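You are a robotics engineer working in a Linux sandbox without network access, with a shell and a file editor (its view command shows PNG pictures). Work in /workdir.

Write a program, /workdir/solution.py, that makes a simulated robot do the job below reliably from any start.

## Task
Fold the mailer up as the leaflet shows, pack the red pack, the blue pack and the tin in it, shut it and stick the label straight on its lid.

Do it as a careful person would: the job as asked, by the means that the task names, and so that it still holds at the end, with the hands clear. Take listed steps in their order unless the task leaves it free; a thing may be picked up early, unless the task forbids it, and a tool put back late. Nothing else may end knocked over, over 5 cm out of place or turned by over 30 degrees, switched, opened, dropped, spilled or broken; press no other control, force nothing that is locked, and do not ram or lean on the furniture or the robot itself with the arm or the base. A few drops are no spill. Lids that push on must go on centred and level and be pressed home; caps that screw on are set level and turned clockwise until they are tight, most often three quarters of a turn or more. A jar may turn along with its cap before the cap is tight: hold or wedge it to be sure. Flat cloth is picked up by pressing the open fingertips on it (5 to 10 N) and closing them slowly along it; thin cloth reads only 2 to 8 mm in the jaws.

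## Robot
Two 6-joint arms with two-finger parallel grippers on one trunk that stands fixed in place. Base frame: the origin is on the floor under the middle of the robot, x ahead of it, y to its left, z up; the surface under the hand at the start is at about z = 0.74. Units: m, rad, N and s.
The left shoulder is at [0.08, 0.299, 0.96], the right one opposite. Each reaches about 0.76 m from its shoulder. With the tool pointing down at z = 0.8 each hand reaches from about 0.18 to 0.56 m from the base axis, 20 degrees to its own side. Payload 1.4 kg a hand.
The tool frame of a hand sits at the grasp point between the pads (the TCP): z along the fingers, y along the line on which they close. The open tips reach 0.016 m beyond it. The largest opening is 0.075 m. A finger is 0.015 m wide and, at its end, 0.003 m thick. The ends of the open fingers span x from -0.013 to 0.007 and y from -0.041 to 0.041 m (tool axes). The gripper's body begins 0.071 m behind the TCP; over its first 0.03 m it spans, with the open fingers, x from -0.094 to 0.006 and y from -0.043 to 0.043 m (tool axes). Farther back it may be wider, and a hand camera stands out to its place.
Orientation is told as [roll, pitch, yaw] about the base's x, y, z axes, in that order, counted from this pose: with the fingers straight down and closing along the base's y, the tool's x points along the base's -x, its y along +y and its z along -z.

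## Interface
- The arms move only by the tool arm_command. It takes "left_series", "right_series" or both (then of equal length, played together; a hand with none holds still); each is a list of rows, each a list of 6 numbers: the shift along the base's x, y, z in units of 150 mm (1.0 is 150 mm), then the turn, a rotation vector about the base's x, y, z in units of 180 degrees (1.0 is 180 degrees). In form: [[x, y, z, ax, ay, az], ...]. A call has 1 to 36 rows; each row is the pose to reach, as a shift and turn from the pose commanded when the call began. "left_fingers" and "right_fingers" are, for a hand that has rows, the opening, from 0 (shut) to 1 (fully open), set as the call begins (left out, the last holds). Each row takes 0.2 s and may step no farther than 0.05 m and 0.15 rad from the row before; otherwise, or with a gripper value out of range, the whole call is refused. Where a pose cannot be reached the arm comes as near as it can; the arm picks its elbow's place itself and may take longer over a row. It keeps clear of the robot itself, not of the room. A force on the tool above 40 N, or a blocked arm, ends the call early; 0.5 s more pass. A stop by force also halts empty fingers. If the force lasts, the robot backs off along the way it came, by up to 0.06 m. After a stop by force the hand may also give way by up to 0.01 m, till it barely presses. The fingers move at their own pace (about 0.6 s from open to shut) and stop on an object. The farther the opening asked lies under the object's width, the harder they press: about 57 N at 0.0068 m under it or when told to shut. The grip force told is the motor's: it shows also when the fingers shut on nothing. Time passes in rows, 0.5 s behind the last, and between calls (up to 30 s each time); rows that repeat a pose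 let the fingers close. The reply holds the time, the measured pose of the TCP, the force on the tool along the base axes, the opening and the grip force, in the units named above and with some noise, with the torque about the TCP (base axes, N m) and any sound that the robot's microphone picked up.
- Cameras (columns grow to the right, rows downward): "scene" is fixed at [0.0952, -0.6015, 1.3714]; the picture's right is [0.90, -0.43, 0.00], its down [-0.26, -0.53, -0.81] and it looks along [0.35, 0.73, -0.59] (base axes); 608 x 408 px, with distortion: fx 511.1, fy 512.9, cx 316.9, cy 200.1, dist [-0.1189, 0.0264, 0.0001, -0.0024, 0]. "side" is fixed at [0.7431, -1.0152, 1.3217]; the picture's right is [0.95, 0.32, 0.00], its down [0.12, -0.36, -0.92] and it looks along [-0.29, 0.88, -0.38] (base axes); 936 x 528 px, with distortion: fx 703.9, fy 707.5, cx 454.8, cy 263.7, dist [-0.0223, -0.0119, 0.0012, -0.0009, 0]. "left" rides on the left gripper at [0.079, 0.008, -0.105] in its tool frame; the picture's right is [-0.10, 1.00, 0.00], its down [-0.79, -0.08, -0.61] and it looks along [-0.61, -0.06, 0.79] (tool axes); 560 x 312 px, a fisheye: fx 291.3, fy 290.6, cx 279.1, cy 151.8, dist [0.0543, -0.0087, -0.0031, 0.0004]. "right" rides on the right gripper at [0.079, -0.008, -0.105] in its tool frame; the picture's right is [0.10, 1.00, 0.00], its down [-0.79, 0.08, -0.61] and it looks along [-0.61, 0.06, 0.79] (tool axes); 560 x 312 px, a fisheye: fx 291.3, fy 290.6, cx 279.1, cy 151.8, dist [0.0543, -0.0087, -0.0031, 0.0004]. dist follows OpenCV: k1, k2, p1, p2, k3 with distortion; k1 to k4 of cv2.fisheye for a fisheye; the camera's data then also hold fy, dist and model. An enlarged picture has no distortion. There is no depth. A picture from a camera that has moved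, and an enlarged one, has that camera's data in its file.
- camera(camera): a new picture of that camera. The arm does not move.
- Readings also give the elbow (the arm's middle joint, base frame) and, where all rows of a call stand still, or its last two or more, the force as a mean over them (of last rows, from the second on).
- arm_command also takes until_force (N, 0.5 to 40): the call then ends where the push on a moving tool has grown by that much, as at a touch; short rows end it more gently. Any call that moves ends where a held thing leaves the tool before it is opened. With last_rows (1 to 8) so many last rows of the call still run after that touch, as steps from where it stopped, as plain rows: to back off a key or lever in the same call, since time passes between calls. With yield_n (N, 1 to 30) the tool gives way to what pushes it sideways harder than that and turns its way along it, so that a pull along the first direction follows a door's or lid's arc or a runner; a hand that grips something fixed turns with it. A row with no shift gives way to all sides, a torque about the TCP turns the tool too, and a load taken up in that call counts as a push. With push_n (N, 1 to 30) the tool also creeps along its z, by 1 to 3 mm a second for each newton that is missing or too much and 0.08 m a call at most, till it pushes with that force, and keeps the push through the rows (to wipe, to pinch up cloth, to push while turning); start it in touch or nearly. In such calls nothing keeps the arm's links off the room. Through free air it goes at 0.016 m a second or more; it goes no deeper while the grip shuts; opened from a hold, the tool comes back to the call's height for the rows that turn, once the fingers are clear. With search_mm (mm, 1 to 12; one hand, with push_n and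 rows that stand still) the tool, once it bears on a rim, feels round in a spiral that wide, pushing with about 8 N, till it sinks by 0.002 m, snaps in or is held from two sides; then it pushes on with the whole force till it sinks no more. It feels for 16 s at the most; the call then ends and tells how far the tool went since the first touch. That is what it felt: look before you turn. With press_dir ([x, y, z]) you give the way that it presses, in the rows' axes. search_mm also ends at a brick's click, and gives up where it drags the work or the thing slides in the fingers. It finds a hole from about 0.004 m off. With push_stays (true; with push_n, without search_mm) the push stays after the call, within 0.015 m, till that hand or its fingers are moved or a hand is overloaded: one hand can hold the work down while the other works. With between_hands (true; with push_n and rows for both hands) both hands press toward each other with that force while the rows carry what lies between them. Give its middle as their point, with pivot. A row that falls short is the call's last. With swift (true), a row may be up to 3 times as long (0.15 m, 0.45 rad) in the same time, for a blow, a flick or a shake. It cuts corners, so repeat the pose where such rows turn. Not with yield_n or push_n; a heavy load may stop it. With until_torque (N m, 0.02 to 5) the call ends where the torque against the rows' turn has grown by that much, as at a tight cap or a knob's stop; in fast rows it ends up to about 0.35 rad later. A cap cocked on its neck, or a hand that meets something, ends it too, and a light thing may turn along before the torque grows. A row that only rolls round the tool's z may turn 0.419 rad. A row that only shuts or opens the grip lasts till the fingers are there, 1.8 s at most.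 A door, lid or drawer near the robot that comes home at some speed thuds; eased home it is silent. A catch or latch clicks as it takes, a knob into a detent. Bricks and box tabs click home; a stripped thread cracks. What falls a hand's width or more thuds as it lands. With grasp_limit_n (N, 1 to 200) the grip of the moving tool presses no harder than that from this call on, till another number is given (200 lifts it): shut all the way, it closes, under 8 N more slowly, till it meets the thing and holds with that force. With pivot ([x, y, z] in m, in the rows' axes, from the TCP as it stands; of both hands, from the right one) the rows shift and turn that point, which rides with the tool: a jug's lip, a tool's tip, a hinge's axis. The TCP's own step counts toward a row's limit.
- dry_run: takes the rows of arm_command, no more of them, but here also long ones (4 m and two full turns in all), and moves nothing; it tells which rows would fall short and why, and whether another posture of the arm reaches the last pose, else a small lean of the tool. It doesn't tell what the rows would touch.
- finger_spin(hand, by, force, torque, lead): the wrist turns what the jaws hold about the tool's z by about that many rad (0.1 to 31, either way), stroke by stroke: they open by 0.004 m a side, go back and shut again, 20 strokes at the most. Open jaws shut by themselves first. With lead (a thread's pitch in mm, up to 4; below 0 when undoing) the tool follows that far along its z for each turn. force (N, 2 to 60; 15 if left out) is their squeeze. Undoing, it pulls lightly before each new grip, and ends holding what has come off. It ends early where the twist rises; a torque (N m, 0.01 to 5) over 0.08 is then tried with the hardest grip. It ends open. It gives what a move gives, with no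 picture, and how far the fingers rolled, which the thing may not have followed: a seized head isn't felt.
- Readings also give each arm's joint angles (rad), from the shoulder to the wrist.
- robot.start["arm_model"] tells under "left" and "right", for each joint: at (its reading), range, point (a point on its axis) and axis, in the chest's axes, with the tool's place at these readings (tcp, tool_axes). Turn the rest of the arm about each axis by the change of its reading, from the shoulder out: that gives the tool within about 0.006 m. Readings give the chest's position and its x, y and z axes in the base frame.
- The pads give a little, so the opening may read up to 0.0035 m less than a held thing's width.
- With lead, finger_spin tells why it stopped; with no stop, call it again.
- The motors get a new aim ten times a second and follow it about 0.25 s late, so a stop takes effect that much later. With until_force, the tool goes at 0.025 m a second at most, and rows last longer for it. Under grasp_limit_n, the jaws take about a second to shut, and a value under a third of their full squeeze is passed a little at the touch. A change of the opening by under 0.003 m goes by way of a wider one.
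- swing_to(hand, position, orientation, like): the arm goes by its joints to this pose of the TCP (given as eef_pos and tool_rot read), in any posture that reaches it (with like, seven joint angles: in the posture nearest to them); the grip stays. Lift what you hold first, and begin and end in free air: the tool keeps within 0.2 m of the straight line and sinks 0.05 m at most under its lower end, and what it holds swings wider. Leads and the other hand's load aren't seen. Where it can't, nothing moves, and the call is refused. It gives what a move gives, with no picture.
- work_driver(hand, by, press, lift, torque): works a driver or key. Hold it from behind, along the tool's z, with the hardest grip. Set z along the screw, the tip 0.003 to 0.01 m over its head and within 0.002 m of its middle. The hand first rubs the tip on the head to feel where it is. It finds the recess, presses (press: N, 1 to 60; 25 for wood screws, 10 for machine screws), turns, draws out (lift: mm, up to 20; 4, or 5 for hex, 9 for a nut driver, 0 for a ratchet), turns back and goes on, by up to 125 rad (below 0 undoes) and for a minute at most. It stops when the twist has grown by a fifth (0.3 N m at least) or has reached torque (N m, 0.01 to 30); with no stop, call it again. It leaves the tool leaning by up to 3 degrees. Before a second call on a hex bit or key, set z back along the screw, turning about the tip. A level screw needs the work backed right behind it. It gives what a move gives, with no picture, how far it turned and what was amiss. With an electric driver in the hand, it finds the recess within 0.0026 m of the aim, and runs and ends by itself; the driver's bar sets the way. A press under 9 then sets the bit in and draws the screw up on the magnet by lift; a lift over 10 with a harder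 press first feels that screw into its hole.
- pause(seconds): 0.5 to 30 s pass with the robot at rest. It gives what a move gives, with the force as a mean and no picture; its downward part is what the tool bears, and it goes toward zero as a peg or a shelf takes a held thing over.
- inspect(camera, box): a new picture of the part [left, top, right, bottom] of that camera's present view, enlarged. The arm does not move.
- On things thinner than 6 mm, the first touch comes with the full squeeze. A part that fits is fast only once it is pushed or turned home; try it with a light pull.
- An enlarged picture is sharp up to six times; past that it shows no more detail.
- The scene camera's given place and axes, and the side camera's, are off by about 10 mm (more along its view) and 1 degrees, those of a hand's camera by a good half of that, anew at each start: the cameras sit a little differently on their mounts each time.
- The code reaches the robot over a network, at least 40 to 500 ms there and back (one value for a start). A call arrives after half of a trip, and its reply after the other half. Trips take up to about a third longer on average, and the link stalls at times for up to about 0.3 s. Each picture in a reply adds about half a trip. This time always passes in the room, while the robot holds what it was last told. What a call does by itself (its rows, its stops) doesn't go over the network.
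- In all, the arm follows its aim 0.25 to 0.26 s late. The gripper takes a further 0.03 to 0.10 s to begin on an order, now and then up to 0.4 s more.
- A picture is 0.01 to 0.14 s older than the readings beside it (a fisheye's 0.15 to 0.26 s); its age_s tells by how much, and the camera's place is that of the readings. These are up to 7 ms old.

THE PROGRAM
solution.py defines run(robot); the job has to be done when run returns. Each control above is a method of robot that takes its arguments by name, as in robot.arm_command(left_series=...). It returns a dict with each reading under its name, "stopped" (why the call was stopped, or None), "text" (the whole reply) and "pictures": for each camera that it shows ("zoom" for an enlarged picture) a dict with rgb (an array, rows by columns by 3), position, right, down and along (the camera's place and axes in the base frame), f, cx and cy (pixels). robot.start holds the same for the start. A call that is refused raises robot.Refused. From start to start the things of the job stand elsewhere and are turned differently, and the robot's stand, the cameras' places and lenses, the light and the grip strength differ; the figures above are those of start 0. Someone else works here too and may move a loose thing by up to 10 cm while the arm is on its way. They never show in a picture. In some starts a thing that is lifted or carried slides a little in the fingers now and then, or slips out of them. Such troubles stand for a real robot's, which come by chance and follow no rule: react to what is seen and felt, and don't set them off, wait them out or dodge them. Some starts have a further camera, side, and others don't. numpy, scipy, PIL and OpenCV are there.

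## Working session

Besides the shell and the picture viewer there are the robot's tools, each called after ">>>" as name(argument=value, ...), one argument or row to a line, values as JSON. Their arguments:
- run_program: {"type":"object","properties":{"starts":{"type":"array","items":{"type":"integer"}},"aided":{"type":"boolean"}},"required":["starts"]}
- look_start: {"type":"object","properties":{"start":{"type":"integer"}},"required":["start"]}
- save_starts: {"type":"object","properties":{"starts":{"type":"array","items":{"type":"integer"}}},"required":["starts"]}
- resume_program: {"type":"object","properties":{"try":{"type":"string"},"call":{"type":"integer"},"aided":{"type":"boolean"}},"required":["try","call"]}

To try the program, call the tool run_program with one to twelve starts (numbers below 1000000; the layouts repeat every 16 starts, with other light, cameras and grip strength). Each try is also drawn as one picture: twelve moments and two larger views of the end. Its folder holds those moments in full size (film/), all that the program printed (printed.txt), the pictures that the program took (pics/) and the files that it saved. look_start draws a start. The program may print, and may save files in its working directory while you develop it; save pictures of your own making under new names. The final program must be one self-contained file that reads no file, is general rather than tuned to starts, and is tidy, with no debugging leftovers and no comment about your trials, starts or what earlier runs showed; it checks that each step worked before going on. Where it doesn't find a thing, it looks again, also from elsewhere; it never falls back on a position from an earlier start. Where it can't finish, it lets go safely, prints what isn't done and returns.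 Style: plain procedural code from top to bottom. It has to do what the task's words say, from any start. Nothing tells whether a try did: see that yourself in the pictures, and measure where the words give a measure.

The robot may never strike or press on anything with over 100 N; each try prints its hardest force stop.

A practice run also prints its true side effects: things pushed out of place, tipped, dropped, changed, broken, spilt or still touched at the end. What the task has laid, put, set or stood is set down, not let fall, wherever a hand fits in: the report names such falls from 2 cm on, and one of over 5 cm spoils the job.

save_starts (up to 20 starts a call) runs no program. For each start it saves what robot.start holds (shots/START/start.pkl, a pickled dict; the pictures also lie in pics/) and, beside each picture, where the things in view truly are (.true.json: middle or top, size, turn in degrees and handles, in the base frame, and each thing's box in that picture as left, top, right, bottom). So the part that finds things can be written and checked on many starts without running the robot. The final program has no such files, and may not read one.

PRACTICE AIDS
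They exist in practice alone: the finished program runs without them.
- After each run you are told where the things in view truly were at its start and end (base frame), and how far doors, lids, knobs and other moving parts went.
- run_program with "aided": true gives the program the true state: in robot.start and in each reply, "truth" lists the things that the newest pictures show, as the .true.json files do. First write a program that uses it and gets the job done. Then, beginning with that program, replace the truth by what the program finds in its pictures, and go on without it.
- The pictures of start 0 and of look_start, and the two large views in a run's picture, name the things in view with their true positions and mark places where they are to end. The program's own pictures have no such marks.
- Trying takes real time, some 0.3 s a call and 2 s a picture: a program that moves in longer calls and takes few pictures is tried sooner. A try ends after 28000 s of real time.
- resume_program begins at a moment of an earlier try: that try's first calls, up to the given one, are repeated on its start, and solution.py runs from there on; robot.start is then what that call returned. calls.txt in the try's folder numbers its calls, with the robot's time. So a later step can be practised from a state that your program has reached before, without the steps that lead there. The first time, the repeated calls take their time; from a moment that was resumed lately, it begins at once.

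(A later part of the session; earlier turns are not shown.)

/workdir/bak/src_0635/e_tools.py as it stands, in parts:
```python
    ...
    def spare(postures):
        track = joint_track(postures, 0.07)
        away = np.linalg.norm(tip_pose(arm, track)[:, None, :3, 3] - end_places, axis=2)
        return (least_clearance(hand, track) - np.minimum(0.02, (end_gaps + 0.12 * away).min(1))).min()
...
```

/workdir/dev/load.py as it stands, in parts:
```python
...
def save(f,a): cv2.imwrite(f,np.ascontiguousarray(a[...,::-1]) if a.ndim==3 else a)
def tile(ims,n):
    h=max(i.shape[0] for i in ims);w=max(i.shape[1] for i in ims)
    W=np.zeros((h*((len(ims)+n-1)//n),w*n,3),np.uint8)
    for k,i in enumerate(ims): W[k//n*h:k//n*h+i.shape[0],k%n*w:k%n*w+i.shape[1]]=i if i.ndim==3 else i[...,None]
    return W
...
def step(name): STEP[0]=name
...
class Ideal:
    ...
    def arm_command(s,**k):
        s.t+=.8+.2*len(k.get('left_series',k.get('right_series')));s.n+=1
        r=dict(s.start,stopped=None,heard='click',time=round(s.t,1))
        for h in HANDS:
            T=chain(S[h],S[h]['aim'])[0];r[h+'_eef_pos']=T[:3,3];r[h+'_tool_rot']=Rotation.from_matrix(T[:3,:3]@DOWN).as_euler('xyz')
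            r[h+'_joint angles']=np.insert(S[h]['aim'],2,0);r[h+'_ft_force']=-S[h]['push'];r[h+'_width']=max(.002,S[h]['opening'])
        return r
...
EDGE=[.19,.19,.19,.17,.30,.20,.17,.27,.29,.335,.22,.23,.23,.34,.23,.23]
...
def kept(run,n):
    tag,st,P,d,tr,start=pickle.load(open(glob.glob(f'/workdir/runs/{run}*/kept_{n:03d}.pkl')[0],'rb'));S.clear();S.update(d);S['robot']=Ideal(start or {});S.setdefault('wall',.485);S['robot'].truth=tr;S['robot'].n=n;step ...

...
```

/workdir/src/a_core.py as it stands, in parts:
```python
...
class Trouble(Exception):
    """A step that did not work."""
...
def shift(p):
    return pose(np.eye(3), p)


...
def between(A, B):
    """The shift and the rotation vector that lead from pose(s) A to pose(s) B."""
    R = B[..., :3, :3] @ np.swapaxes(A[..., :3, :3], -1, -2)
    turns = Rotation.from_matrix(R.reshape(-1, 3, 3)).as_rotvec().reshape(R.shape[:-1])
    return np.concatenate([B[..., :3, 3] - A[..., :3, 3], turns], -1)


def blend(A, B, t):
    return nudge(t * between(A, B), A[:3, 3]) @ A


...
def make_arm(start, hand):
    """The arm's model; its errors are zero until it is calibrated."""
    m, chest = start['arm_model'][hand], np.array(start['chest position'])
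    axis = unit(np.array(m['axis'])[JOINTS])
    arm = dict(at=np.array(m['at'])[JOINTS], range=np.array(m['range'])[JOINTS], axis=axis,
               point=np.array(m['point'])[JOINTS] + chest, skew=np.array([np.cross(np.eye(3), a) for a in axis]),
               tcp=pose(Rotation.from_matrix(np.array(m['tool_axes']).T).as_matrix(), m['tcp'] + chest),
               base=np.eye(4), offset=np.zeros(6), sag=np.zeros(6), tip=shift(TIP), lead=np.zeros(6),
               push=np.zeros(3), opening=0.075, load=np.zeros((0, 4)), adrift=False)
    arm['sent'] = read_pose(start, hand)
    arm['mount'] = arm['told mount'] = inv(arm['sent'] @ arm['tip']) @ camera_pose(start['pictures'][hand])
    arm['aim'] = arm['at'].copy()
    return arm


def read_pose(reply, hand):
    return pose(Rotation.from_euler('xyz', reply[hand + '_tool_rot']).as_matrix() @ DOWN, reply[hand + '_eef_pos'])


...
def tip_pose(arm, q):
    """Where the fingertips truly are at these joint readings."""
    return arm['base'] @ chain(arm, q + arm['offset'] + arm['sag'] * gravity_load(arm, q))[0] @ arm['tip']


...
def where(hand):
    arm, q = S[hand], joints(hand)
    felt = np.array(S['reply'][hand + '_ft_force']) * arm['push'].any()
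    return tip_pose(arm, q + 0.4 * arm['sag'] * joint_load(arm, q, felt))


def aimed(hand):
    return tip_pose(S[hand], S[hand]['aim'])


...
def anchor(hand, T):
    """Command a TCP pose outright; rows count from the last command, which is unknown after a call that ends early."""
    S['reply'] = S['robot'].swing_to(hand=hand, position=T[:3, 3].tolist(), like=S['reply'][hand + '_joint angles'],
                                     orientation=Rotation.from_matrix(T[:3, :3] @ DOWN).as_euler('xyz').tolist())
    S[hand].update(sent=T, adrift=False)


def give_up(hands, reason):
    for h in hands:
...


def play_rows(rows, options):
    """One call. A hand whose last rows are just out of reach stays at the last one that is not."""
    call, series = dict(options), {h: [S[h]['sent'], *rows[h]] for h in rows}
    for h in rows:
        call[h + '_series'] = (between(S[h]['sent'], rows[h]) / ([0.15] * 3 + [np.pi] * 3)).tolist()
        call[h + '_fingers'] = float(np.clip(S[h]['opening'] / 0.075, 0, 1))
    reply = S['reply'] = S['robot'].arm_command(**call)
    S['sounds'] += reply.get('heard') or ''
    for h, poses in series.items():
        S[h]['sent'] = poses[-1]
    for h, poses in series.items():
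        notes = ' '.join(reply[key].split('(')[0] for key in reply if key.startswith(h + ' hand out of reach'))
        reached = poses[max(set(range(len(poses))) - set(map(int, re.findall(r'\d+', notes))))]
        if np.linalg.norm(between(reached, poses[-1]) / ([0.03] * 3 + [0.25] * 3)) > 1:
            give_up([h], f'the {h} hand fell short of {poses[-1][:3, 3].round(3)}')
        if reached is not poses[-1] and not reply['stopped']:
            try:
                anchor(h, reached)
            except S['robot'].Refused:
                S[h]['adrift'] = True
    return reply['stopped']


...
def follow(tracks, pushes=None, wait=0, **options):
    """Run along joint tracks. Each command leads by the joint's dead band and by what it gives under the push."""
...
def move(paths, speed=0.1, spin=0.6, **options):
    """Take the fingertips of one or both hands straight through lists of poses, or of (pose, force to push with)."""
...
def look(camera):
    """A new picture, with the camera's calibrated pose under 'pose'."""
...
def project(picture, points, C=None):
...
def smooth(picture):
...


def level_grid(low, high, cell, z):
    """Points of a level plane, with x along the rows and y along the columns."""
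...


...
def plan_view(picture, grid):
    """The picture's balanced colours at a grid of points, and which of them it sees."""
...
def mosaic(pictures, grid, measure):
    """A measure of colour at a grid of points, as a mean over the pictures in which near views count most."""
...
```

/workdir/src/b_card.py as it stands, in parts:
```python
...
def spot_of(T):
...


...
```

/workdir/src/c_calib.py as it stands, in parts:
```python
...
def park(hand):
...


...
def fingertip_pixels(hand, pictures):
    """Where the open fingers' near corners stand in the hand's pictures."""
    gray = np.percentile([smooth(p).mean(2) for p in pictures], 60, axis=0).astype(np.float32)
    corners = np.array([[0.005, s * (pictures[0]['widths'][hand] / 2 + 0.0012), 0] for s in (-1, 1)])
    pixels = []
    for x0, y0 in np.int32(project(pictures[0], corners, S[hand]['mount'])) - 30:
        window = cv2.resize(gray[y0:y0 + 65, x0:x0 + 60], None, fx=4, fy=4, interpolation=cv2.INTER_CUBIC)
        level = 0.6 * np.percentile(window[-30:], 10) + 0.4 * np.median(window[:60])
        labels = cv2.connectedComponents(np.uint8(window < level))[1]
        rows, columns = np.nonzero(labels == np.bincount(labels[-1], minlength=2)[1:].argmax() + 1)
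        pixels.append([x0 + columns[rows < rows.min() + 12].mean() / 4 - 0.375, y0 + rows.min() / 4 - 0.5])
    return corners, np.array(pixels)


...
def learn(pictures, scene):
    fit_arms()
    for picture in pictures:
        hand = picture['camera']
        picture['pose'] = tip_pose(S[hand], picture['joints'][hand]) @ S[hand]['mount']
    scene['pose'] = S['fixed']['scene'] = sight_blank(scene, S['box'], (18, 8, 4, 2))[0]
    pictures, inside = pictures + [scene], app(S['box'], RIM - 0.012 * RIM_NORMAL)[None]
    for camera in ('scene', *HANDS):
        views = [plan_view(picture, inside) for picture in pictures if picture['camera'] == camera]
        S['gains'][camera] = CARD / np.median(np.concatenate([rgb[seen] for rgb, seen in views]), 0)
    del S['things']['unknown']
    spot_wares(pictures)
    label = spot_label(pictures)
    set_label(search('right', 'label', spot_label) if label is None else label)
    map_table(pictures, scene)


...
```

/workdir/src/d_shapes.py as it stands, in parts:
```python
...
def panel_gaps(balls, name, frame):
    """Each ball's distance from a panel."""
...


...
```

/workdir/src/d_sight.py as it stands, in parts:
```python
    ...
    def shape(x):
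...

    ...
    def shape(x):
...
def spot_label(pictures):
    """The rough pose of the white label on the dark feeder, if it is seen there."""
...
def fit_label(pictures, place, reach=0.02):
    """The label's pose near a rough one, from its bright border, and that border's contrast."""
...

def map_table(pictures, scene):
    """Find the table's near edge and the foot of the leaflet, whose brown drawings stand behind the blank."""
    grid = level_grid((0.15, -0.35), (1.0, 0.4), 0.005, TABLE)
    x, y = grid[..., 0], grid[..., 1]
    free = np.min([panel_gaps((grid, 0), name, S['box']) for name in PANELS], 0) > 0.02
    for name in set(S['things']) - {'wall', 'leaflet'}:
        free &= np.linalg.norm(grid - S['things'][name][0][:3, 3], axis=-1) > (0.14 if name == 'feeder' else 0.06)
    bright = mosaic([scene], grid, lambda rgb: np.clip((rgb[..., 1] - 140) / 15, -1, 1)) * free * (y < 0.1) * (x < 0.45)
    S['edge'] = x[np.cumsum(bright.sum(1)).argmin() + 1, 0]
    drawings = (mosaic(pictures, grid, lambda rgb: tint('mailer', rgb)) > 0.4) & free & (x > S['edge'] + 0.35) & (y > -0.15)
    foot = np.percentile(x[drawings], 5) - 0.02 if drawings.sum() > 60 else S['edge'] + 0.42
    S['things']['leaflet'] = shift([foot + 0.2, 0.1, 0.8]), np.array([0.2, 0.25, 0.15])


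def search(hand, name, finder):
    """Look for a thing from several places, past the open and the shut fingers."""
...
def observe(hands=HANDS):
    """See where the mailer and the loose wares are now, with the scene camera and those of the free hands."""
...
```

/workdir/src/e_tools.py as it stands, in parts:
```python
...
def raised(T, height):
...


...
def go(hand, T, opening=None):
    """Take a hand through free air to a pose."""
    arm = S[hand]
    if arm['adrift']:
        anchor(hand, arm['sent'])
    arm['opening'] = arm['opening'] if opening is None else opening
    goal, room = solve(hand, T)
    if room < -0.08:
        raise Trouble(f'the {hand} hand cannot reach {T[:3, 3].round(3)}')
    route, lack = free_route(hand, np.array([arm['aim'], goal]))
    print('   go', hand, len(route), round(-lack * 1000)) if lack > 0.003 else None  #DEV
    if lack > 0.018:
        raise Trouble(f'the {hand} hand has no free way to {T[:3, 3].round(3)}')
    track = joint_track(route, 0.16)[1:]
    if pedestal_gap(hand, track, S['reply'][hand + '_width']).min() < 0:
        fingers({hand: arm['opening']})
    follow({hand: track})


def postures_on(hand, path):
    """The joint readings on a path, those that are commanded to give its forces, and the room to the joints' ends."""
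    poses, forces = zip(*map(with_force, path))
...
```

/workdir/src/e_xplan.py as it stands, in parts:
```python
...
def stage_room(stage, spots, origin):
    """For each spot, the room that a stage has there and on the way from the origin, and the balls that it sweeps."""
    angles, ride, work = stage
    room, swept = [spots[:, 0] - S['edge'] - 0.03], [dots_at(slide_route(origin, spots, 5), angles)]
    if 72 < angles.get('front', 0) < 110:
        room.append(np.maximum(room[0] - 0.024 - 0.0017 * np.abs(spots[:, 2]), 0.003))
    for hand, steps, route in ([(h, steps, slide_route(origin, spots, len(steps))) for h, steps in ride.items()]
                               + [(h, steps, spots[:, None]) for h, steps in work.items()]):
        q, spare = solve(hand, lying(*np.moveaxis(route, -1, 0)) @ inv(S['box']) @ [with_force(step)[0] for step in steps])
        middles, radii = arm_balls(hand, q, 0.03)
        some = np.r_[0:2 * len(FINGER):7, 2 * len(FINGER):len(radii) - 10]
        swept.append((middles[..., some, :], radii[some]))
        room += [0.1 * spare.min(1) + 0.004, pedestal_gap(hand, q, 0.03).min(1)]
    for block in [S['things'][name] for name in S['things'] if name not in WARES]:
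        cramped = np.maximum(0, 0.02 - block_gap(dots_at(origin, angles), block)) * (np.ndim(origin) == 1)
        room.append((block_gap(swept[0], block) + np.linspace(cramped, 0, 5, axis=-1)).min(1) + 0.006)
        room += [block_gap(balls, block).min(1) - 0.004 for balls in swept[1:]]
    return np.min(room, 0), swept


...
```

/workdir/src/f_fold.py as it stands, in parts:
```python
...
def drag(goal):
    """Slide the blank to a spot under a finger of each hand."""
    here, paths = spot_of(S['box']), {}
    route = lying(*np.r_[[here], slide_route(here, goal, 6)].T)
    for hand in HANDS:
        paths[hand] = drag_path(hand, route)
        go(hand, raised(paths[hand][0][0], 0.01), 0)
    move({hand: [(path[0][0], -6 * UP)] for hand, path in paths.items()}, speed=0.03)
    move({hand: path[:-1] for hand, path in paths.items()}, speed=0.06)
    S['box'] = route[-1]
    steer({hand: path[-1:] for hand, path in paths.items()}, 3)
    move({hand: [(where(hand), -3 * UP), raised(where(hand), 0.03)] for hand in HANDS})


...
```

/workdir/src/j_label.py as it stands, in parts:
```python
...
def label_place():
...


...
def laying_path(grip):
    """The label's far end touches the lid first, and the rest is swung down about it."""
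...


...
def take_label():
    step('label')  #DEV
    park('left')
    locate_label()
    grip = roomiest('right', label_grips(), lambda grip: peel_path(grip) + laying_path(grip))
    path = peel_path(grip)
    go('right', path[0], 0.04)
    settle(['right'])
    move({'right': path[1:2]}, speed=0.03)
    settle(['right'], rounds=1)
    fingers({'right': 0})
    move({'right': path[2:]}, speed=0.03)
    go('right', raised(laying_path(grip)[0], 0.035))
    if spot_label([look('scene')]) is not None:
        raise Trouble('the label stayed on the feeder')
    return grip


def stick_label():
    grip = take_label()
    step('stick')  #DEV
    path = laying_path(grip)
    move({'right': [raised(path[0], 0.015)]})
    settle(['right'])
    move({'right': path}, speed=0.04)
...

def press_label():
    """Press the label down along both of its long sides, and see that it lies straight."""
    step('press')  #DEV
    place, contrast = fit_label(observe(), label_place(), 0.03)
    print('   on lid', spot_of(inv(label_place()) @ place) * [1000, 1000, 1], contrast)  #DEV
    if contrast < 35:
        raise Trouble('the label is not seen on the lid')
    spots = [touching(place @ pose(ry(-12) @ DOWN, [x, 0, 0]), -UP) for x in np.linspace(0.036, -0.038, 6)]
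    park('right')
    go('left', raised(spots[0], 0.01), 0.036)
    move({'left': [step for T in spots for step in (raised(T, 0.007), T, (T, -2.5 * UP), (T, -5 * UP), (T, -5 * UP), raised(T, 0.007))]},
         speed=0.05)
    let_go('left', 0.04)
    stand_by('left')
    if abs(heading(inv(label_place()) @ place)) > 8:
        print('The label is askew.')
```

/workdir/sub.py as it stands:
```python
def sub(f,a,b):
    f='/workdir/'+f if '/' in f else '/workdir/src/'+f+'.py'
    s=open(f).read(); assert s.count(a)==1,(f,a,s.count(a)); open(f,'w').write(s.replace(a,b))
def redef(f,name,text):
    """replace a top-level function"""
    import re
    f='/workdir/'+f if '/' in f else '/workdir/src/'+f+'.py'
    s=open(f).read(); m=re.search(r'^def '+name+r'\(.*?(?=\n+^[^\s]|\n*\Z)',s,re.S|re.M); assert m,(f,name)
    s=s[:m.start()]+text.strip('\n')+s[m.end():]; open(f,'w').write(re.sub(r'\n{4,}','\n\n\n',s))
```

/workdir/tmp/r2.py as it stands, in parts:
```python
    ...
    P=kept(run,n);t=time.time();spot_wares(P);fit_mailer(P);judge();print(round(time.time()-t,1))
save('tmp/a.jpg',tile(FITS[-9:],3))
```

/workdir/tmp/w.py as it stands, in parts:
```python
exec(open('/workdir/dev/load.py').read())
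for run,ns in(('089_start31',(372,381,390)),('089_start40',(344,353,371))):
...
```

```bash
cd /workdir && grep -h "arms rms" runs/08[0-9]*/printed.txt runs/09*/printed.txt | sed 's/.*arms rms//' | tr '\n' ' '; cat > tmp/a.py <<'E'
exec(open('/workdir/dev/load.py').read())
r=kept('090_start49',53);P=r if isinstance(r,list) else [x for x in r if isinstance(x,list)][0]
ims=[]
for h in HANDS:
    pics=[p for p in P if p['camera']==h]
    gray = np.percentile([smooth(p).mean(2) for p in pics], 60, axis=0)
    c,px=S[h]['fingertips'];print(h,px,project(pics[0],c,S[h]['told mount']))
    im=np.uint8(np.repeat(gray[...,None],3,2));im=cv2.resize(im,None,fx=2,fy=2)
    for x in px: cv2.circle(im,np.int32(2*x).tolist(),3,(255,0,0),-1)
    ims.append(im[150:560,250:900])
save('tmp/a.jpg',tile(ims,2))
ims=[]
for f in sorted(glob.glob('runs/090*')+glob.glob('runs/089*')+glob.glob('runs/088*')):
    n=int(sorted(glob.glob(f+'/kept_*'))[0][-7:-4]);r=kept(f[5:],n);P=r if isinstance(r,list) else [x for x in r if isinstance(x,list)][0]
    sc=P[-1];n=int(sorted(glob.glob(f+'/kept_*'))[1][-7:-4]);kept(f[5:],n);sc['pose']=S['fixed']['scene']
    for p in P[:-1]: p['pose']=tip_pose(S[p['camera']],p['joints'][p['camera']])@S[p['camera']]['mount']
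    grid = level_grid((0.15, -0.45), (.5, 0.3), 0.004, TABLE)
    a=np.stack([mosaic([sc],grid,lambda c:c[...,k]) for k in range(3)],-1);b=np.stack([mosaic(P[:-1],grid,lambda c:c[...,k]) for k in range(3)],-1)
    im=np.uint8(np.clip(np.vstack([a,b]),0,255));cv2.putText(im,'%s %.2f %.2f'%(f[-2:],S['edge'],EDGE[int(f[-2:])%16]),(2,84),0,.45,(255,0,0),1);ims.append(im)
save('tmp/b.jpg',tile(ims,6))
E
python3 tmp/a.py
```

```text
 0.98  0.67  0.73  0.8  0.79  0.78  0.8  0.8  0.81  1.16  0.83  0.89  0.83  0.76  0.7  0.79  0.71  0.87  8.63  0.77 left [[212.4  130.75]
 [337.36  83.5 ]] [[202.04 128.23]
 [358.61 114.94]]
right [[194.04 124.  ]
 [348.61 137.5 ]] [[202.2  115.89]
 [356.8  128.61]]
```

View /workdir/tmp/a.jpg

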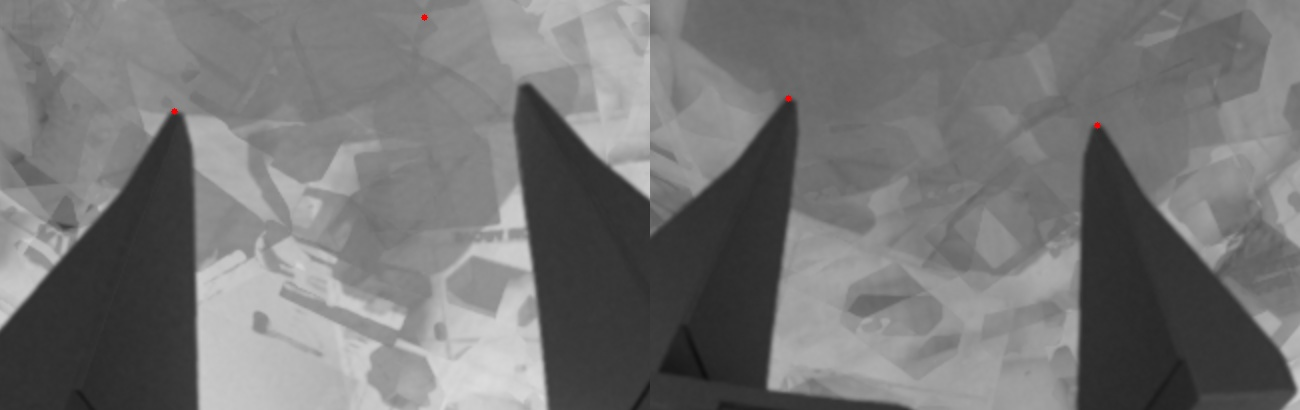

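View /workdir/tmp/b.jpg

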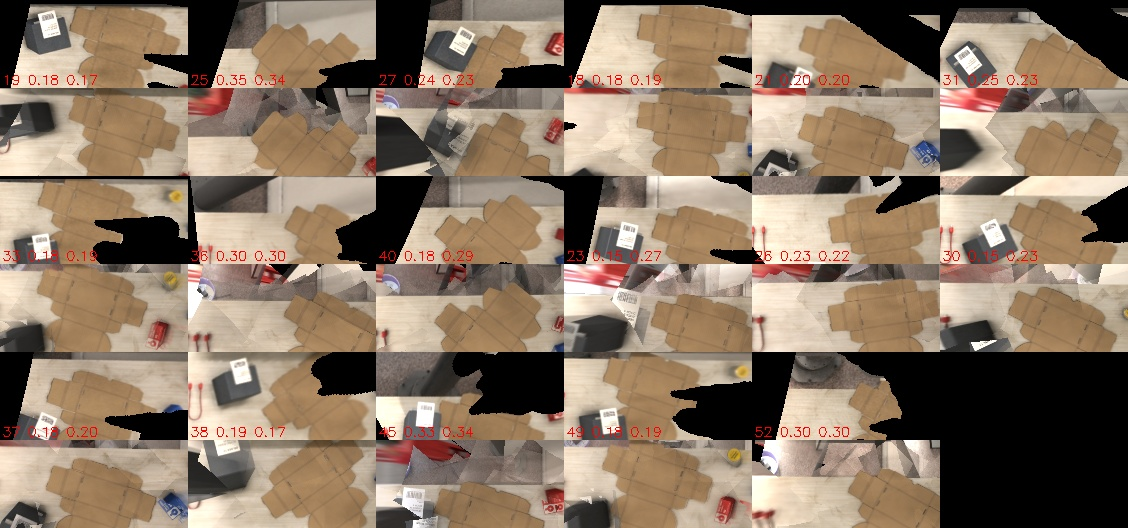

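```bash
cd /workdir && PYTHONPATH=. python3 - <<'E'
from sub import *
sub('c_calib',"""    for x0, y0 in np.int32(project(pictures[0], corners, S[hand]['mount'])) - 30:
        window = cv2.resize(gray[y0:y0 + 65, x0:x0 + 60], None, fx=4, fy=4, interpolation=cv2.INTER_CUBIC)
        level = 0.6 * np.percentile(window[-30:], 10) + 0.4 * np.median(window[:60])
""","""    for x0, y0 in np.int32(project(pictures[0], corners, S[hand]['told mount'])) - 50:
        window = cv2.resize(gray[y0:y0 + 110, x0:x0 + 100], None, fx=4, fy=4, interpolation=cv2.INTER_CUBIC)
        level = 0.6 * np.percentile(window[-60:], 8) + 0.4 * np.percentile(window[:120], 30)
""")
E
cat > tmp/a.py <<'E'
exec(open('/workdir/dev/load.py').read())
for f in sorted(glob.glob('runs/090*')+glob.glob('runs/089*')+glob.glob('runs/088*')):
    n=int(sorted(glob.glob(f+'/kept_*'))[0][-7:-4]);r=kept(f[5:],n);P=r if isinstance(r,list) else [x for x in r if isinstance(x,list)][0]
    d=[];o=[]
    for h in HANDS:
        pics=[p for p in P if p['camera']==h];c,px=fingertip_pixels(h,pics);d.append(np.abs(px-S[h]['fingertips'][1]).max());o.append(np.abs(px-project(pics[0],c,S[h]['told mount'])).max())
    sc=P[-1];n=int(sorted(glob.glob(f+'/kept_*'))[1][-7:-4]);kept(f[5:],n);sc['pose']=S['fixed']['scene']
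    for p in P[:-1]: p['pose']=tip_pose(S[p['camera']],p['joints'][p['camera']])@S[p['camera']]['mount']
    grid = level_grid((0.15, -0.35), (1.0, 0.4), 0.005, TABLE)
    x, y = grid[..., 0], grid[..., 1]
    free = np.min([panel_gaps((grid, 0), name, S['box']) for name in PANELS], 0) > 0.02
    for name in set(S['things']) - {'wall', 'leaflet'}:
        free &= np.linalg.norm(grid - S['things'][name][0][:3, 3], axis=-1) > (0.14 if name == 'feeder' else 0.06)
    out=[]
    for pics in (P,P[:-1]):
        f1=lambda rgb: np.log((rgb[...,1]+8)**2/(rgb[...,0]+8)/(rgb[...,2]+8))
        f2=lambda rgb: np.log((rgb[...,1]+8)/(rgb[...,2]+8))
        for ff in (f1,f2):
            m=mosaic(pics,grid,lambda c:ff(c)*(c[...,1]>110));usual=np.median(m[free&(x>S['box'][0,3])&(x<S['box'][0,3]+.2)&(m!=0)])
            like=np.clip((m-usual)/(.015 if ff is f1 else .02)+1.5,-1,1)*free*(x<.45)*(m!=0)*(y<.3)
            out+=[x[np.cumsum(like.sum(1)).argmin()+1,0],usual]
        bright = mosaic(pics, grid, lambda rgb: np.clip((rgb[..., 1] - 150) / 15, -1, 1)) * free * (y < 0.3) * (x < 0.45)
        out.append(x[np.cumsum(bright.sum(1)).argmin() + 1, 0])
    print(f[-2:],np.array(d),np.round(o),EDGE[int(f[-2:])%16],'%.3f'%S['edge'],np.array2string(np.array(out),precision=3))
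E
python3 tmp/a.py
```

```text
19 [0.02 0.25] [ 7. 13.] 0.17 0.180 [0.175 0.039 0.175 0.12  0.185 0.175 0.039 0.175 0.121 0.185]
25 [0.04 0.25] [11. 19.] 0.335 0.345 [0.345 0.031 0.345 0.122 0.345 0.345 0.031 0.345 0.122 0.345]
27 [0.25 0.25] [15. 13.] 0.23 0.235 [0.235 0.043 0.235 0.118 0.235 0.235 0.043 0.235 0.118 0.235]
18 [0.25 0.01] [10. 10.] 0.19 0.175 [0.18  0.035 0.18  0.118 0.175 0.18  0.035 0.18  0.118 0.175]
21 [0.   0.02] [2. 3.] 0.2 0.200 [0.185 0.036 0.185 0.12  0.185 0.185 0.036 0.185 0.12  0.185]
31 [0.25 0.25] [7. 5.] 0.23 0.245 [0.25  0.042 0.25  0.118 0.25  0.25  0.042 0.25  0.117 0.25 ]
33 [0.01 0.25] [8. 5.] 0.19 0.180 [0.185 0.039 0.185 0.124 0.18  0.185 0.039 0.185 0.124 0.18 ]
36 [0.04 0.5 ] [ 6. 17.] 0.3 0.295 [0.295 0.034 0.3   0.12  0.3   0.295 0.034 0.3   0.12  0.3  ]
40 [0.02 0.01] [10. 11.] 0.29 0.180 [0.28  0.043 0.275 0.124 0.28  0.28  0.043 0.275 0.124 0.28 ]
23 [0.04 0.25] [10. 19.] 0.27 0.155 [0.28  0.028 0.275 0.102 0.155 0.28  0.028 0.275 0.102 0.155]
26 [0.25 0.02] [15. 16.] 0.22 0.225 [0.225 0.024 0.225 0.103 0.225 0.225 0.024 0.225 0.103 0.225]
30 [0.25 0.25] [ 4. 15.] 0.23 0.155 [0.23  0.053 0.23  0.13  0.155 0.23  0.053 0.23  0.13  0.155]
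37 [0.25 0.02] [ 4. 12.] 0.2 0.180 [0.185 0.025 0.185 0.116 0.185 0.185 0.025 0.185 0.116 0.185]
38 [0.02 0.25] [ 5. 16.] 0.17 0.185 [0.155 0.037 0.155 0.118 0.185 0.155 0.037 0.155 0.118 0.185]
45 [0.25 0.25] [4. 4.] 0.34 0.330 [0.33  0.02  0.33  0.105 0.43  0.33  0.02  0.33  0.105 0.43 ]
49 [50.55  0.25] [29.  9.] 0.19 0.180 [0.185 0.029 0.185 0.117 0.18  0.185 0.029 0.185 0.117 0.18 ]
52 [0.25 0.25] [12.  6.] 0.3 0.300 [0.3   0.043 0.295 0.122 0.165 0.3   0.043 0.295 0.122 0.165]
```

```bash
cd /workdir && PYTHONPATH=. python3 - <<'E'
from sub import *
sub('d_sight',"""    bright = mosaic([scene], grid, lambda rgb: np.clip((rgb[..., 1] - 140) / 15, -1, 1)) * free * (y < 0.1) * (x < 0.45)
    S['edge'] = x[np.cumsum(bright.sum(1)).argmin() + 1, 0]
""","""    yellow = mosaic(pictures, grid, lambda rgb: np.log((rgb[..., 1] + 8) / (rgb[..., 2] + 8)) * (rgb[..., 1] > 110)) * free
    usual = np.median(yellow[(yellow != 0) & (np.abs(x - S['box'][0, 3] - 0.1) < 0.1)])
    wood = np.clip((yellow - usual) / 0.02 + 1.5, -1, 1) * (yellow != 0) * (x < 0.45) * (y < 0.3)
    S['edge'] = max(0.18, x[np.cumsum(wood.sum(1)).argmin() + 1, 0])
""")
sub('d_sight',"def map_table(pictures, scene):","def map_table(pictures):")
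sub('c_calib',"map_table(pictures, scene)","map_table(pictures)")
E
cat > tmp/a.py <<'E'
exec(open('/workdir/dev/load.py').read())
r=kept('090_start49',53);P=r if isinstance(r,list) else [x for x in r if isinstance(x,list)][0]
S['left']['fingertips']=fingertip_pixels('left',P[:8]);learn(P[:-1],P[-1]);print(S['edge'])
a=S['left'];print(np.degrees(a['offset']),np.degrees(a['sag']),between(a['told mount'],a['mount'])*1000,between(shift(TIP),a['tip'])*1000)
E
python3 tmp/a.py; ls runs/090_start26/pics | grep png | tail -n 42 | tr '\n' ' '; grep camera runs/090_start26/calls.txt | tail -n 42 | cut -d' ' -f1 | tr '\n' ' '
```

```text
   arms rms 1.19
0.18500000000000003
[ 0.58 -0.77  0.35 -0.74  1.46  0.09] [0.   0.08 0.11 0.54 1.02 0.  ] [-6.52 -9.26 14.06  2.98 -1.85  2.07] [ 0.27  0.8  -0.28  0.    0.    0.  ]
466_scene.png 470_right.png 480_scene.png 481_zoom.png 487_left.png 488_right.png 489_scene.png 493_right.png 496_right.png 497_scene.png 499_right.png 500_scene.png 503_right.png 504_scene.png 506_right.png 507_scene.png 510_right.png 511_scene.png 513_right.png 514_scene.png 517_right.png 518_scene.png 520_right.png 521_scene.png 522_zoom.png 526_left.png 527_right.png 528_scene.png 532_right.png 535_right.png 536_scene.png 538_right.png 539_scene.png 542_right.png 543_scene.png 545_right.png 546_scene.png 549_right.png 550_scene.png 552_right.png 553_scene.png 554_zoom.png 404 419 420 421 425 435 442 443 444 448 451 452 454 455 458 459 461 462 465 466 468 469 472 473 475 476 481 482 483 487 490 491 493 494 497 498 500 501 504 505 507 508 
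```

```bash
cd /workdir && cat > tmp/a.py <<'E'
exec(open('/workdir/dev/load.py').read())
ims=[cv2.imread('runs/090_start26/pics/'+n+'.png')[...,::-1] for n in ('470_right','480_scene','481_zoom','488_right')]
ims[2]=cv2.resize(ims[2],(560,int(560*ims[2].shape[0]/ims[2].shape[1])))[:408]
save('tmp/a.jpg',tile(ims,2))
E
python3 tmp/a.py; grep -n "def best_match" -A22 src/b_card.py
```

```text
76:def best_match(image, grid, angles, reach, weights_of, allowed=True):
77-    """The pose at which a pattern fits a plan view best, and its score.
78-
79-    The pattern's weights are made with a function that paints outlines (in mm)."""
80-    cell, best = grid[1, 0, 0] - grid[0, 0, 0], (np.eye(4), -np.inf)
81-    half = int(reach / cell)
82-    for angle in angles:
83-        def paint(*outlines):
84-            stencil = np.zeros((2 * half + 1, 2 * half + 1), np.float32)
85-            for outline in outlines:
86-                corners = np.array(outline) @ rz(angle)[:2, :2].T / 1000 / cell + half
87-                cv2.fillPoly(stencil, [np.int32(corners[:, ::-1] * 16)], 1.0, shift=4)
88-            return stencil
89-        score = cv2.filter2D(np.float32(image), -1, weights_of(paint), borderType=cv2.BORDER_CONSTANT)
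90-        score = np.where(allowed, score, -np.inf)
91-        if score.max() > best[1]:
92-            best = pose(rz(angle), grid[np.unravel_index(score.argmax(), score.shape)]), score.max()
93-    return best
94-
95-
96-def match_blank(picture, near=None):
97-    """The blank's rough pose, from the brown patch that it makes on the table, and the share of it that is seen."""
98-    grid = level_grid((0.0, -0.6), (1.0, 0.6), 0.005, TABLE + HALF)
```

View /workdir/tmp/a.jpg

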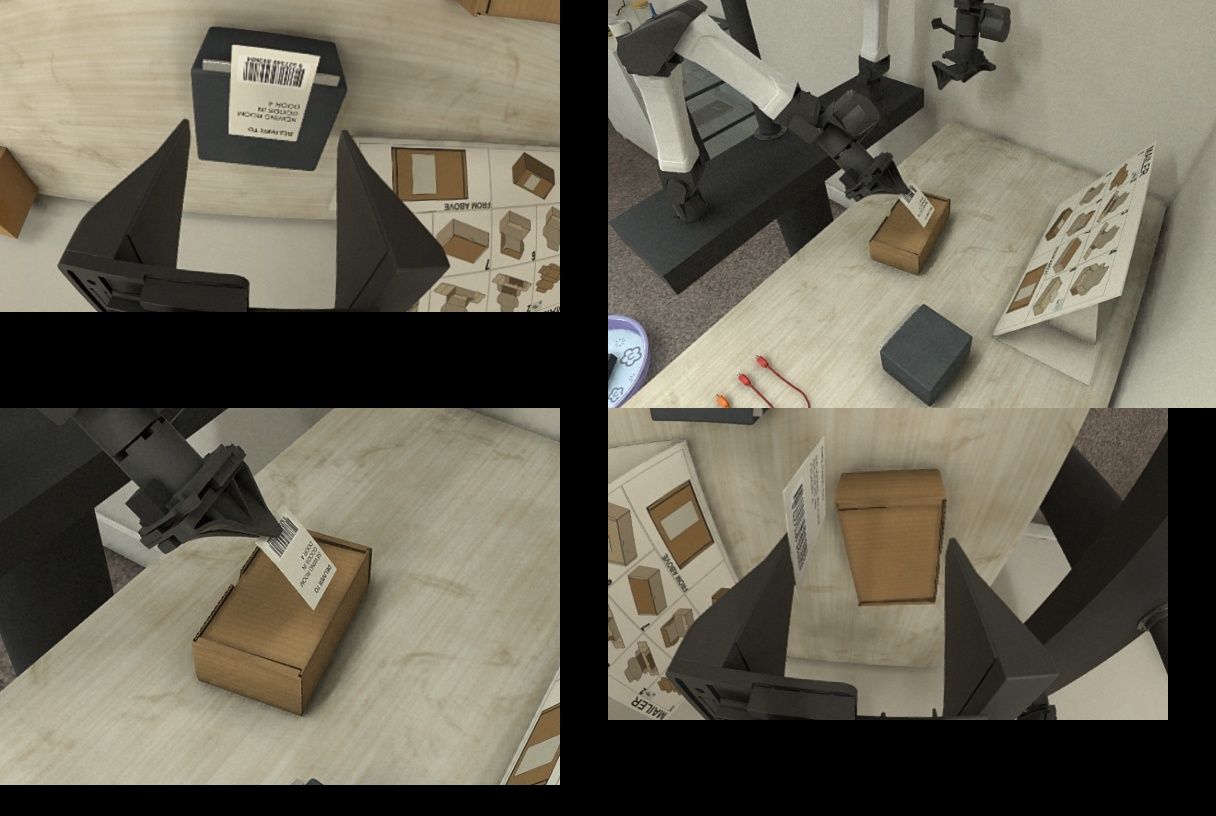

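```bash
cd /workdir && PYTHONPATH=. python3 - <<'E'
from sub import *
redef('a_core','play_rows','''def play_rows(rows, options):
    """One call. A row that falls short is its last: the hand goes back to the row before, and that row's index is returned."""
    call, series = dict(options), {h: [S[h]['sent'], *rows[h]] for h in rows}
    for h in rows:
        call[h + '_series'] = (between(S[h]['sent'], rows[h]) / ([0.15] * 3 + [np.pi] * 3)).tolist()
        call[h + '_fingers'] = float(np.clip(S[h]['opening'] / 0.075, 0, 1))
    reply = S['reply'] = S['robot'].arm_command(**call)
    S['sounds'] += reply.get('heard') or ''
    shorts = {h: int(re.search(r'\\d+', reply[key])[0]) for h in rows for key in reply if key.startswith(h + ' hand out of reach')}
    last = min(shorts.values(), default=-1)
    for h in rows:
        S[h]['sent'] = series[h][last - (h in shorts)]
    for h in [] if reply['stopped'] else shorts:
        try:
            anchor(h, S[h]['sent'])
        except S['robot'].Refused:
            S[h]['adrift'] = True
    return reply['stopped'], {h: last - 1 for h in shorts}
''')
redef('a_core','play','''def short_rows(poses):
    """Fill in each hand's TCP poses, so that no step is too long for a row."""
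    series, rows = {h: [S[h]['sent'], *poses[h]] for h in poses}, {h: [] for h in poses}
    for i in range(len(next(iter(poses.values())))):
        steps = np.array([between(T[i], T[i + 1]) for T in series.values()])
        parts = 1 + int((np.linalg.norm(steps.reshape(-1, 2, 3), axis=2) / [0.049, 0.148]).max())
        for h, T in series.items():
            rows[h] += [blend(T[i], T[i + 1], (k + 1) / parts) for k in range(parts)]
    return {h: np.array(rows[h]) for h in rows}


def distances(T, poses):
    return np.linalg.norm(poses[..., :3, 3] - T[:3, 3], axis=-1)


def play(poses, patience=3, **options):
    """Play TCP poses. Rows that come too near the robot are eased away from it, and what slips is left to the caller.

    A stop by force is Trouble, unless it is the first one, at a touch that was meant."""
    rows = short_rows(poses)
    count = len(next(iter(rows.values())))
    for first in range(0, count, 36):
        part = {h: rows[h][first:first + 36] for h in rows}
        stopped, shorts = play_rows(part, options)
        if stopped:
            rest = {h: rows.get(h, [S[h]['sent']] * count) for h in HANDS}
            for h in HANDS:
                S[h].update(sent=read_pose(S['reply'], h), adrift=True)
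            slipped = 'left the tool' in stopped
            if not slipped and (not patience or any(distances(where(h), aimed(h)) > 0.012 for h in rows)):
                give_up(HANDS, stopped)
            first += np.max([distances(S[h]['sent'], part[h]) for h in rows], 0).argmin()
            return play({h: rest[h][first:] for h in HANDS}, patience * slipped, **options)
        if shorts:
            rest = {h: rows[h][first + min(shorts.values()):] for h in rows}
            for h in shorts:
                rest[h][:, 0, 3] += np.interp(distances(rest[h][0], rest[h]), [0.04, 0.15], [0.004, 0])
                if not patience and np.linalg.norm(between(S[h]['sent'], rest[h][-1]) / ([0.03] * 3 + [0.25] * 3)) > 1:
                    give_up(rows, f'the {h} hand fell short of {rest[h][-1, :3, 3].round(3)}')
            return play(rest, patience - 1, **options) if patience else None
''')
sub('e_tools',"""    follow({hand: track})

""","""    follow({hand: track})
    if distances(where(hand), T) > 0.045:
        give_up([hand], f'the {hand} hand did not get to {T[:3, 3].round(3)}')

""")
sub('e_xplan',"        room += [0.1 * spare.min(1) + 0.004,","        spare = np.minimum(spare, spare * np.interp(q[..., 2], [0.6, 1.35], [0.15, 1]))\n        room += [0.1 * spare.min(1) + 0.004,")
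sub('f_fold',"    move({hand: [(path[0][0], -6 * UP)] for hand, path in paths.items()}, speed=0.03)","    move({hand: [raised(path[0][0], -0.001), (path[0][0], -6 * UP)] for hand, path in paths.items()}, speed=0.025)")
sub('f_fold','''    """Slide the blank to a spot under a finger of each hand."""
    here, paths = spot_of(S['box']), {}
''','''    """Slide the blank to a spot under a finger of each hand; they aim a little beyond it, since it trails."""
    here, paths = spot_of(S['box']), {}
    goal = goal + (goal - here) * 0.008 / max(np.linalg.norm((goal - here) * [1, 1, 0.0032]), 0.008)
''')
sub('j_label',"""    if spot_label([look('scene')]) is not None:
        raise Trouble('the label stayed on the feeder')
    return grip


def stick_label():
    grip = take_label()
    step('stick')  #DEV
    path = laying_path(grip)
    move({'right': [raised(path[0], 0.015)]})
""","""    rgb, seen = plan_view(look('scene'), app(S['label'], level_grid((-0.005, -0.02), (0.035, 0.02), 0.002, 0)))
    print('   feeder', seen.mean(), (rgb[..., 2] > 125).mean(), np.median(rgb[..., 2]))  #DEV
    if (seen & (rgb[..., 2] > 125)).mean() > 0.5:
        raise Trouble('the label stayed on the feeder')
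    S['label grip'] = grip


def lay_label():
    step('stick')  #DEV
    path = laying_path(S['label grip'])
    go('right', raised(path[0], 0.015), 0)
""")
sub('j_label','''def press_label():
    """Press the label down along both of its long sides, and see that it lies straight."""
    step('press')  #DEV
    place, contrast = fit_label(observe(), label_place(), 0.03)
    print('   on lid', spot_of(inv(label_place()) @ place) * [1000, 1000, 1], contrast)  #DEV
    if contrast < 35:
        raise Trouble('the label is not seen on the lid')
''','''def label_on_lid():
    place, contrast = fit_label(observe(), label_place(), 0.03)
    print('   on lid', spot_of(inv(label_place()) @ place) * [1000, 1000, 1], contrast)  #DEV
    S['label'] = inv(S['box']) @ place
    return contrast > 35


def stick_label():
    """A label that has left the feeder and is not on the lid clings to a finger, and is laid once more."""
    if 'label grip' not in S:
        take_label()
    elif label_on_lid():
        return
    else:
        park('left')
    lay_label()
    if not label_on_lid():
        raise Trouble('the label is not seen on the lid')


def press_label():
    """Press the label down along both of its long sides, and see that it lies straight."""
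    step('press')  #DEV
    place = S['box'] @ S['label']
''')
sub('j_label',"S['label'] = inv(S['box']) @ place","S['stuck'] = inv(S['box']) @ place")
sub('j_label',"place = S['box'] @ S['label']","place = S['box'] @ S['stuck']")
E
grep -n "distances" src/*.py | grep -v "distances(" ; grep -n "play(" src/*.py; cat src/g_sides.py
```

```text
src/a_core.py:406:            distances = np.linalg.norm(local, axis=1)
src/a_core.py:407:            ahead = (distances > radii + 0.03) & (local[:, 2] > 0.25 * distances)
src/a_core.py:408:            for pixel, size in zip(project(picture, middles[ahead]), ((1.1 * radii + 0.004) / distances)[ahead]):
src/d_shapes.py:60:    """The arm's distances from the mailer, the table, other things and the robot itself, at joint readings (..., 6)."""
src/a_core.py:195:    play({h: list(chain(S[h], np.array(q))[0]) for h, q in commands.items()}, **options)
src/a_core.py:246:def play(poses, patience=3, **options):
src/a_core.py:263:            return play({h: rest[h][first:] for h in HANDS}, patience * slipped, **options)
src/a_core.py:270:            return play(rest, patience - 1, **options) if patience else None
# ---------------------------------------------------------------- the ears and the side walls

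SIDE = ('front ear', 'back ear', 'outer', 'top', 'inner')
EAR_LEANS = {
    'front': {-22: (45, -14, 8), 30: (45, -14, 8), 60: (45, -14, 8), 90: (55, -8, 8), 120: (60, -6, 16), 140: (60, -6, 24),
              160: (60, 0, 36)},
    'back': {-22: (10, -5, 45), 30: (10, -7, 46), 60: (15, -18, 47), 90: (25, -26, 47), 120: (33, -28, 45), 140: (38, -28, 44),
             160: (42, -28, 44)}}


def ear_path(hand, wall):
    ear, u = f'{wall} ear {letter(hand)}', 76 if wall == 'back' else -76
    path = [against(hand, ear, {'front': 89, 'back': 89, ear: a}, (u, 127), lean, np.interp(a, [-22, 30, 90, 160], [0, 1.6, 0.9, 1.3]))
            for a, lean in EAR_LEANS[wall].items()]
    return [shift(way(hand, 0, 0.02, 0.005)) @ path[0][0]] + path


def nudge_path(hand):
    """A finger behind a wing nudges the back wall upright, so that its ears lie low."""
    path = [against(hand, 'wing ' + letter(hand), {'back': a}, (175, 112), (-25, back, 45))[0]
            for a, back in ((min(S['angles']['back'], 84) - 12, -10), (96, 0), (78, -8))]
    aside = shift(way(hand, 0, 0.03, 0))
    return [aside @ path[0], *path, aside @ path[2]]


def front_grip(hand, angle=90):
    """Jaws astride the front wall from above."""
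    return carried('front', {'front': angle - 90}, 'floor') @ at(hand, -56.5, 44, 27, -90, 0, 35)


def wedge_path(hand):
    """The shut fingers get under the side wall and push it upright."""
    return [(at(hand, -10, v, w, 0, -22, out), way(hand, 0, *force))
            for v, w, out, force in ((232, 9, 32, (0, 0)), (200, 8, 34, (0, 0)), (192, 32, 35, (-0.5, 1.4)), (173, 60, 40, (-1, 1.2)),
                                     (148, 82, 42, (-1.3, 0.8)), (120, 93, 42, (-2, 0.5)))]


def roll_path(hand, curled=False):
    """The open hand rolls over the wall's top: the inner finger takes the inner wall down, the outer one backs it.

    Each step is (opening, pose, force). A wall that is curled already has to be set upright by the outer finger."""
    if curled:
        stops = [(75, 112, 97, 50, 0, 0), (75, 80, 91, 50, -1.5, 0), (75, 50, 95, 50, -3, 0), (57, 54, 77, 40, -3, 0),
                 (42, 61, 57, 25, -2, -3.5)]
    else:
        stops = [(70, 92, 92, 40, -3, 0), (70, 73, 84, 35, -3, -2.5), (70, 61, 67, 24, -1.5, -4)]
    stops += [(50, 61, 44, 10, 0, -3), (34, 67, 22, 0, 0, -3), (34, 69, 19, 0, 0, 0.5)]
    return [(opening / 1000, at(hand, -10, v, w, 0, -22, out) @ shift([0, opening / 2000 * side_of(hand), 0]), way(hand, 0, *force))
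            for opening, v, w, out, *force in stops]


def side_work(hand):
    nudging = [] if S['locked'] else nudge_path(hand)[:1]
    rolling = [T for _, T, _ in roll_path(hand)[::3]]
    return ear_path(hand, 'front')[::7] + ear_path(hand, 'back')[::2] + nudging + wedge_path(hand)[:3:2] + rolling


def fold_ear(hand, wall):
    step(wall + ' ear')  #DEV
    path = ear_path(hand, wall)
    go(hand, path[0], 0)
    move({hand: path[1:]}, speed=0.08, spin=0.8, wait=12)
    tell('  ear ' + tip(hand))  #DEV
    move({hand: [path[-2][0], raised(path[-3][0], 0.015), raised(path[-3][0], 0.055)]}, spin=0.9)
    S['angles'][f'{wall} ear {letter(hand)}'] = 92


def is_folded(ear, picture):
    """Whether an ear's dark cut edge is seen along the floor's side rather than beyond it."""
    gray = np.log(np.float32(picture['rgb'][..., :2]).mean(2) + 8)
    dark = np.minimum(cv2.dilate(cv2.morphologyEx(gray, cv2.MORPH_BLACKHAT, np.ones((7, 7))), np.ones((5, 5))), 0.5)
    edge = RIM[(RIM_PANEL == list(PANELS).index(ear)) & (np.abs(RIM[:, :2]) > [0.095, 0.105]).all(1)]
    angles = np.arange(0, 111, 5)
    pixels = np.array([project(picture, app(panel_frames(S['box'], {**S['angles'], ear: a})[ear], edge)) for a in angles])
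    scores = np.max([sample(dark, pixels + offset).mean(1) for offset in product((-3, 0, 3), repeat=2)], 0)
    print('   ear seen', ear, scores[angles >= 75].max().round(2), scores[angles < 60].max().round(2)) if S['angles'].get(ear, 0) > 45 else None  #DEV
    return S['angles'].get(ear, 0) > 45 and scores[angles >= 75].max() + 0.035 > scores[angles < 60].max()


def fold_ears(hand, picture):
    """Fold the ears of one side in, and again if they are not seen to stay there."""
    for again in range(3):
        walls = [wall for wall in ('back', 'front')
                 if S['angles'].get('outer ' + letter(hand), 0) < 25 and not is_folded(f'{wall} ear {letter(hand)}', picture)]
        if again and not walls:
            break
        for wall in walls:
            fold_ear(hand, wall)
        if not S['locked']:
            right_back(hand)
        picture = observe()[0]


def press_down(hand, force):
    move({hand: [(aimed(hand), -force * UP)]})


def take_front(hand):
    step('take')  #DEV
    T = front_grip(hand, S['angles']['front'])
    go(hand, raised(T, 0.045), 0.04)
    move({hand: [T]}, speed=0.07)
    settle([hand], 0.002, 1)
    pinch(hand)
    S['holder'], S['angles']['front'] = hand, 90


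def leave_front():
    hand, S['holder'] = S['holder'], None
    if hand:
        press_down(hand, 0)
        release(hand, 0.03, 0.05)


def bring(hand, work, helped=True):
    """Hold the mailer by its front wall, and slide it to where there is room for some work."""
    if S['holder'] == other(hand):
        leave_front()
        observe()
    if helped and not S['holder'] and not has_room({hand: [front_grip(hand)]}, -0.004):
        bring(other(hand), {hand: [front_grip(hand)]}, False)
        leave_front()
        observe()
    grip = front_grip(hand)
    place = best_plan({hand: [(S['angles'], {}, {hand: [grip]}), (S['angles'], {hand: [grip] * 2}, work)]})[1][1]
    if side_of(hand) * (S['box'][1, 3] - place[1]) > 0.02 or aimed(other(hand))[2, 3] < TABLE + 0.15:
        stand_by(other(hand), lying(*place), 0)
    if not S['holder']:
        take_front(hand)
    carry(hand, [grip] * 4, place)


def right_back(hand):
    step('nudge')  #DEV
    path = nudge_path(hand)
    go(hand, path[0], 0)
    move({hand: path[1:3] + path[2:3] * 4 + path[3:]})
    S['angles']['back'] = 86


def roll_side(hand):
    """The holding hand tilts the mailer, so that the other gets under the side wall and can roll it over the ears."""
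    step('side wedge')  #DEV
    outer, top, inner = (f'{name} {letter(hand)}' for name in ('outer', 'top', 'inner'))
    holder, grip, path = other(hand), aimed(other(hand)), wedge_path(hand)
    roll = roll_path(hand, S['angles'].get(top, 0) + S['angles'].get(inner, 0) > 45)
    go(hand, path[0][0], 0)
    S['angles'].update({outer: 50, top: 45, inner: 45})
    tilt = nudge(np.r_[0, 0, 0, S['box'][:3, 0] * side_of(hand) * 0.1], at(holder, 0, 96, 0)[:3, 3])
    move({holder: [grip, tilt @ grip]})
    move({hand: path[1:2]}, speed=0.06)
    move({holder: [(grip, way(holder, 0, -2, -12))]})
    tell('  before wedge ' + tip(hand), [outer, top, inner])  #DEV
    move({hand: path[2:]})
    tell('  wedged ' + tip(hand), [outer, top, inner])  #DEV
    step('side roll')  #DEV
    for opening, stops in groupby(roll, lambda stop: stop[0]):
        S[hand]['opening'] = opening
        move({hand: [stop[1:] for stop in stops]}, speed=0.055)
        tell('  roll ' + tip(hand), ['back', outer, top, inner])  #DEV
    if lag(hand)[2] > 0.02:
        raise Trouble(f'the {hand} wall did not roll over')


def seat_tabs(hand):
    """Work the inner wall down until its tabs click: grip the side wall askew, right the hand, and let it slide down."""
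    opening, lean = 0.0086, 0
    for _ in range(14):
        if lean:
            S[hand]['opening'] = 0.028
            move({hand: [at(hand, -10, 88, 28, 0, -22, lean)]}, speed=0.06)
        S[hand]['opening'] = opening
        move({hand: [aimed(hand), at(hand, -10, 92.3, 25, 0, -22)]}, speed=0.03, spin=0.45)
        width = S['reply'][hand + '_width']
        tell('  righted %.1f %.1f ' % (S['reply'][hand + '_width'] * 1000, S['reply'][hand + '_grip_force']), ['top ' + letter(hand), 'inner ' + letter(hand), 'back'])  #DEV
        if not 0.008 < width < 0.04 or 'click' in S['sounds']:
            break
        lean = 16 if width < 0.0115 else -8
        if lean > 0:
            move({hand: [(at(hand, -10, 92.3, 14, 0, -22), -16 * UP)]}, speed=0.03, wait=1)
            tell('  pinched %.1f %.1f ' % (S['reply'][hand + '_width'] * 1000, S['reply'][hand + '_grip_force']) + tip(hand), ['top ' + letter(hand), 'inner ' + letter(hand), 'back'])  #DEV
            height = lag(hand)[2]
            opening += 0.0004 if height > 0.002 else -0.0004
            move({hand: [raised(aimed(hand), height - 0.004)]})
        if 'click' in S['sounds']:
            break
    S['angles'].update({f'{name} {letter(hand)}': 90 for name in SIDE})
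    release(hand, min(2.5 * width + 0.007, 0.075), 0.075)


def close_side(hand):
    """Fold the ears in on one side, and roll the side wall over them until its tabs click into the floor."""
    step('side hold')  #DEV
    holder, (front_ear, back_ear, outer, top, inner) = other(hand), (f'{name} {letter(hand)}' for name in SIDE)
    bring(holder, {hand: side_work(hand) + ([front_grip(hand)] if hand == 'right' else pack_work()[hand])})
    press_down(holder, 13)
    picture = observe()[0]
    if S['angles'].get(outer, 0) < 78:
        S['sounds'] = ''
        fold_ears(hand, picture)
        mark('ears' + letter(hand))  #DEV
        roll_side(hand)
    else:
        go(hand, at(hand, -10, 84, 75, 0, -22), 0.044)
        move({hand: [at(hand, -10, 84, 22, 0, -22)]}, speed=0.06)
    seat_tabs(hand)
    leave_front()
    observe()
    if S['angles'][outer] < 78 or ('click' not in S['sounds'] and S['attempt'] < 2):
        raise Trouble(f'the {hand} wall did not lock')
    for name in ('front', front_ear, back_ear, outer, top, inner):
        S['angles'][name] = 90
        S['locked'].add(name)
```

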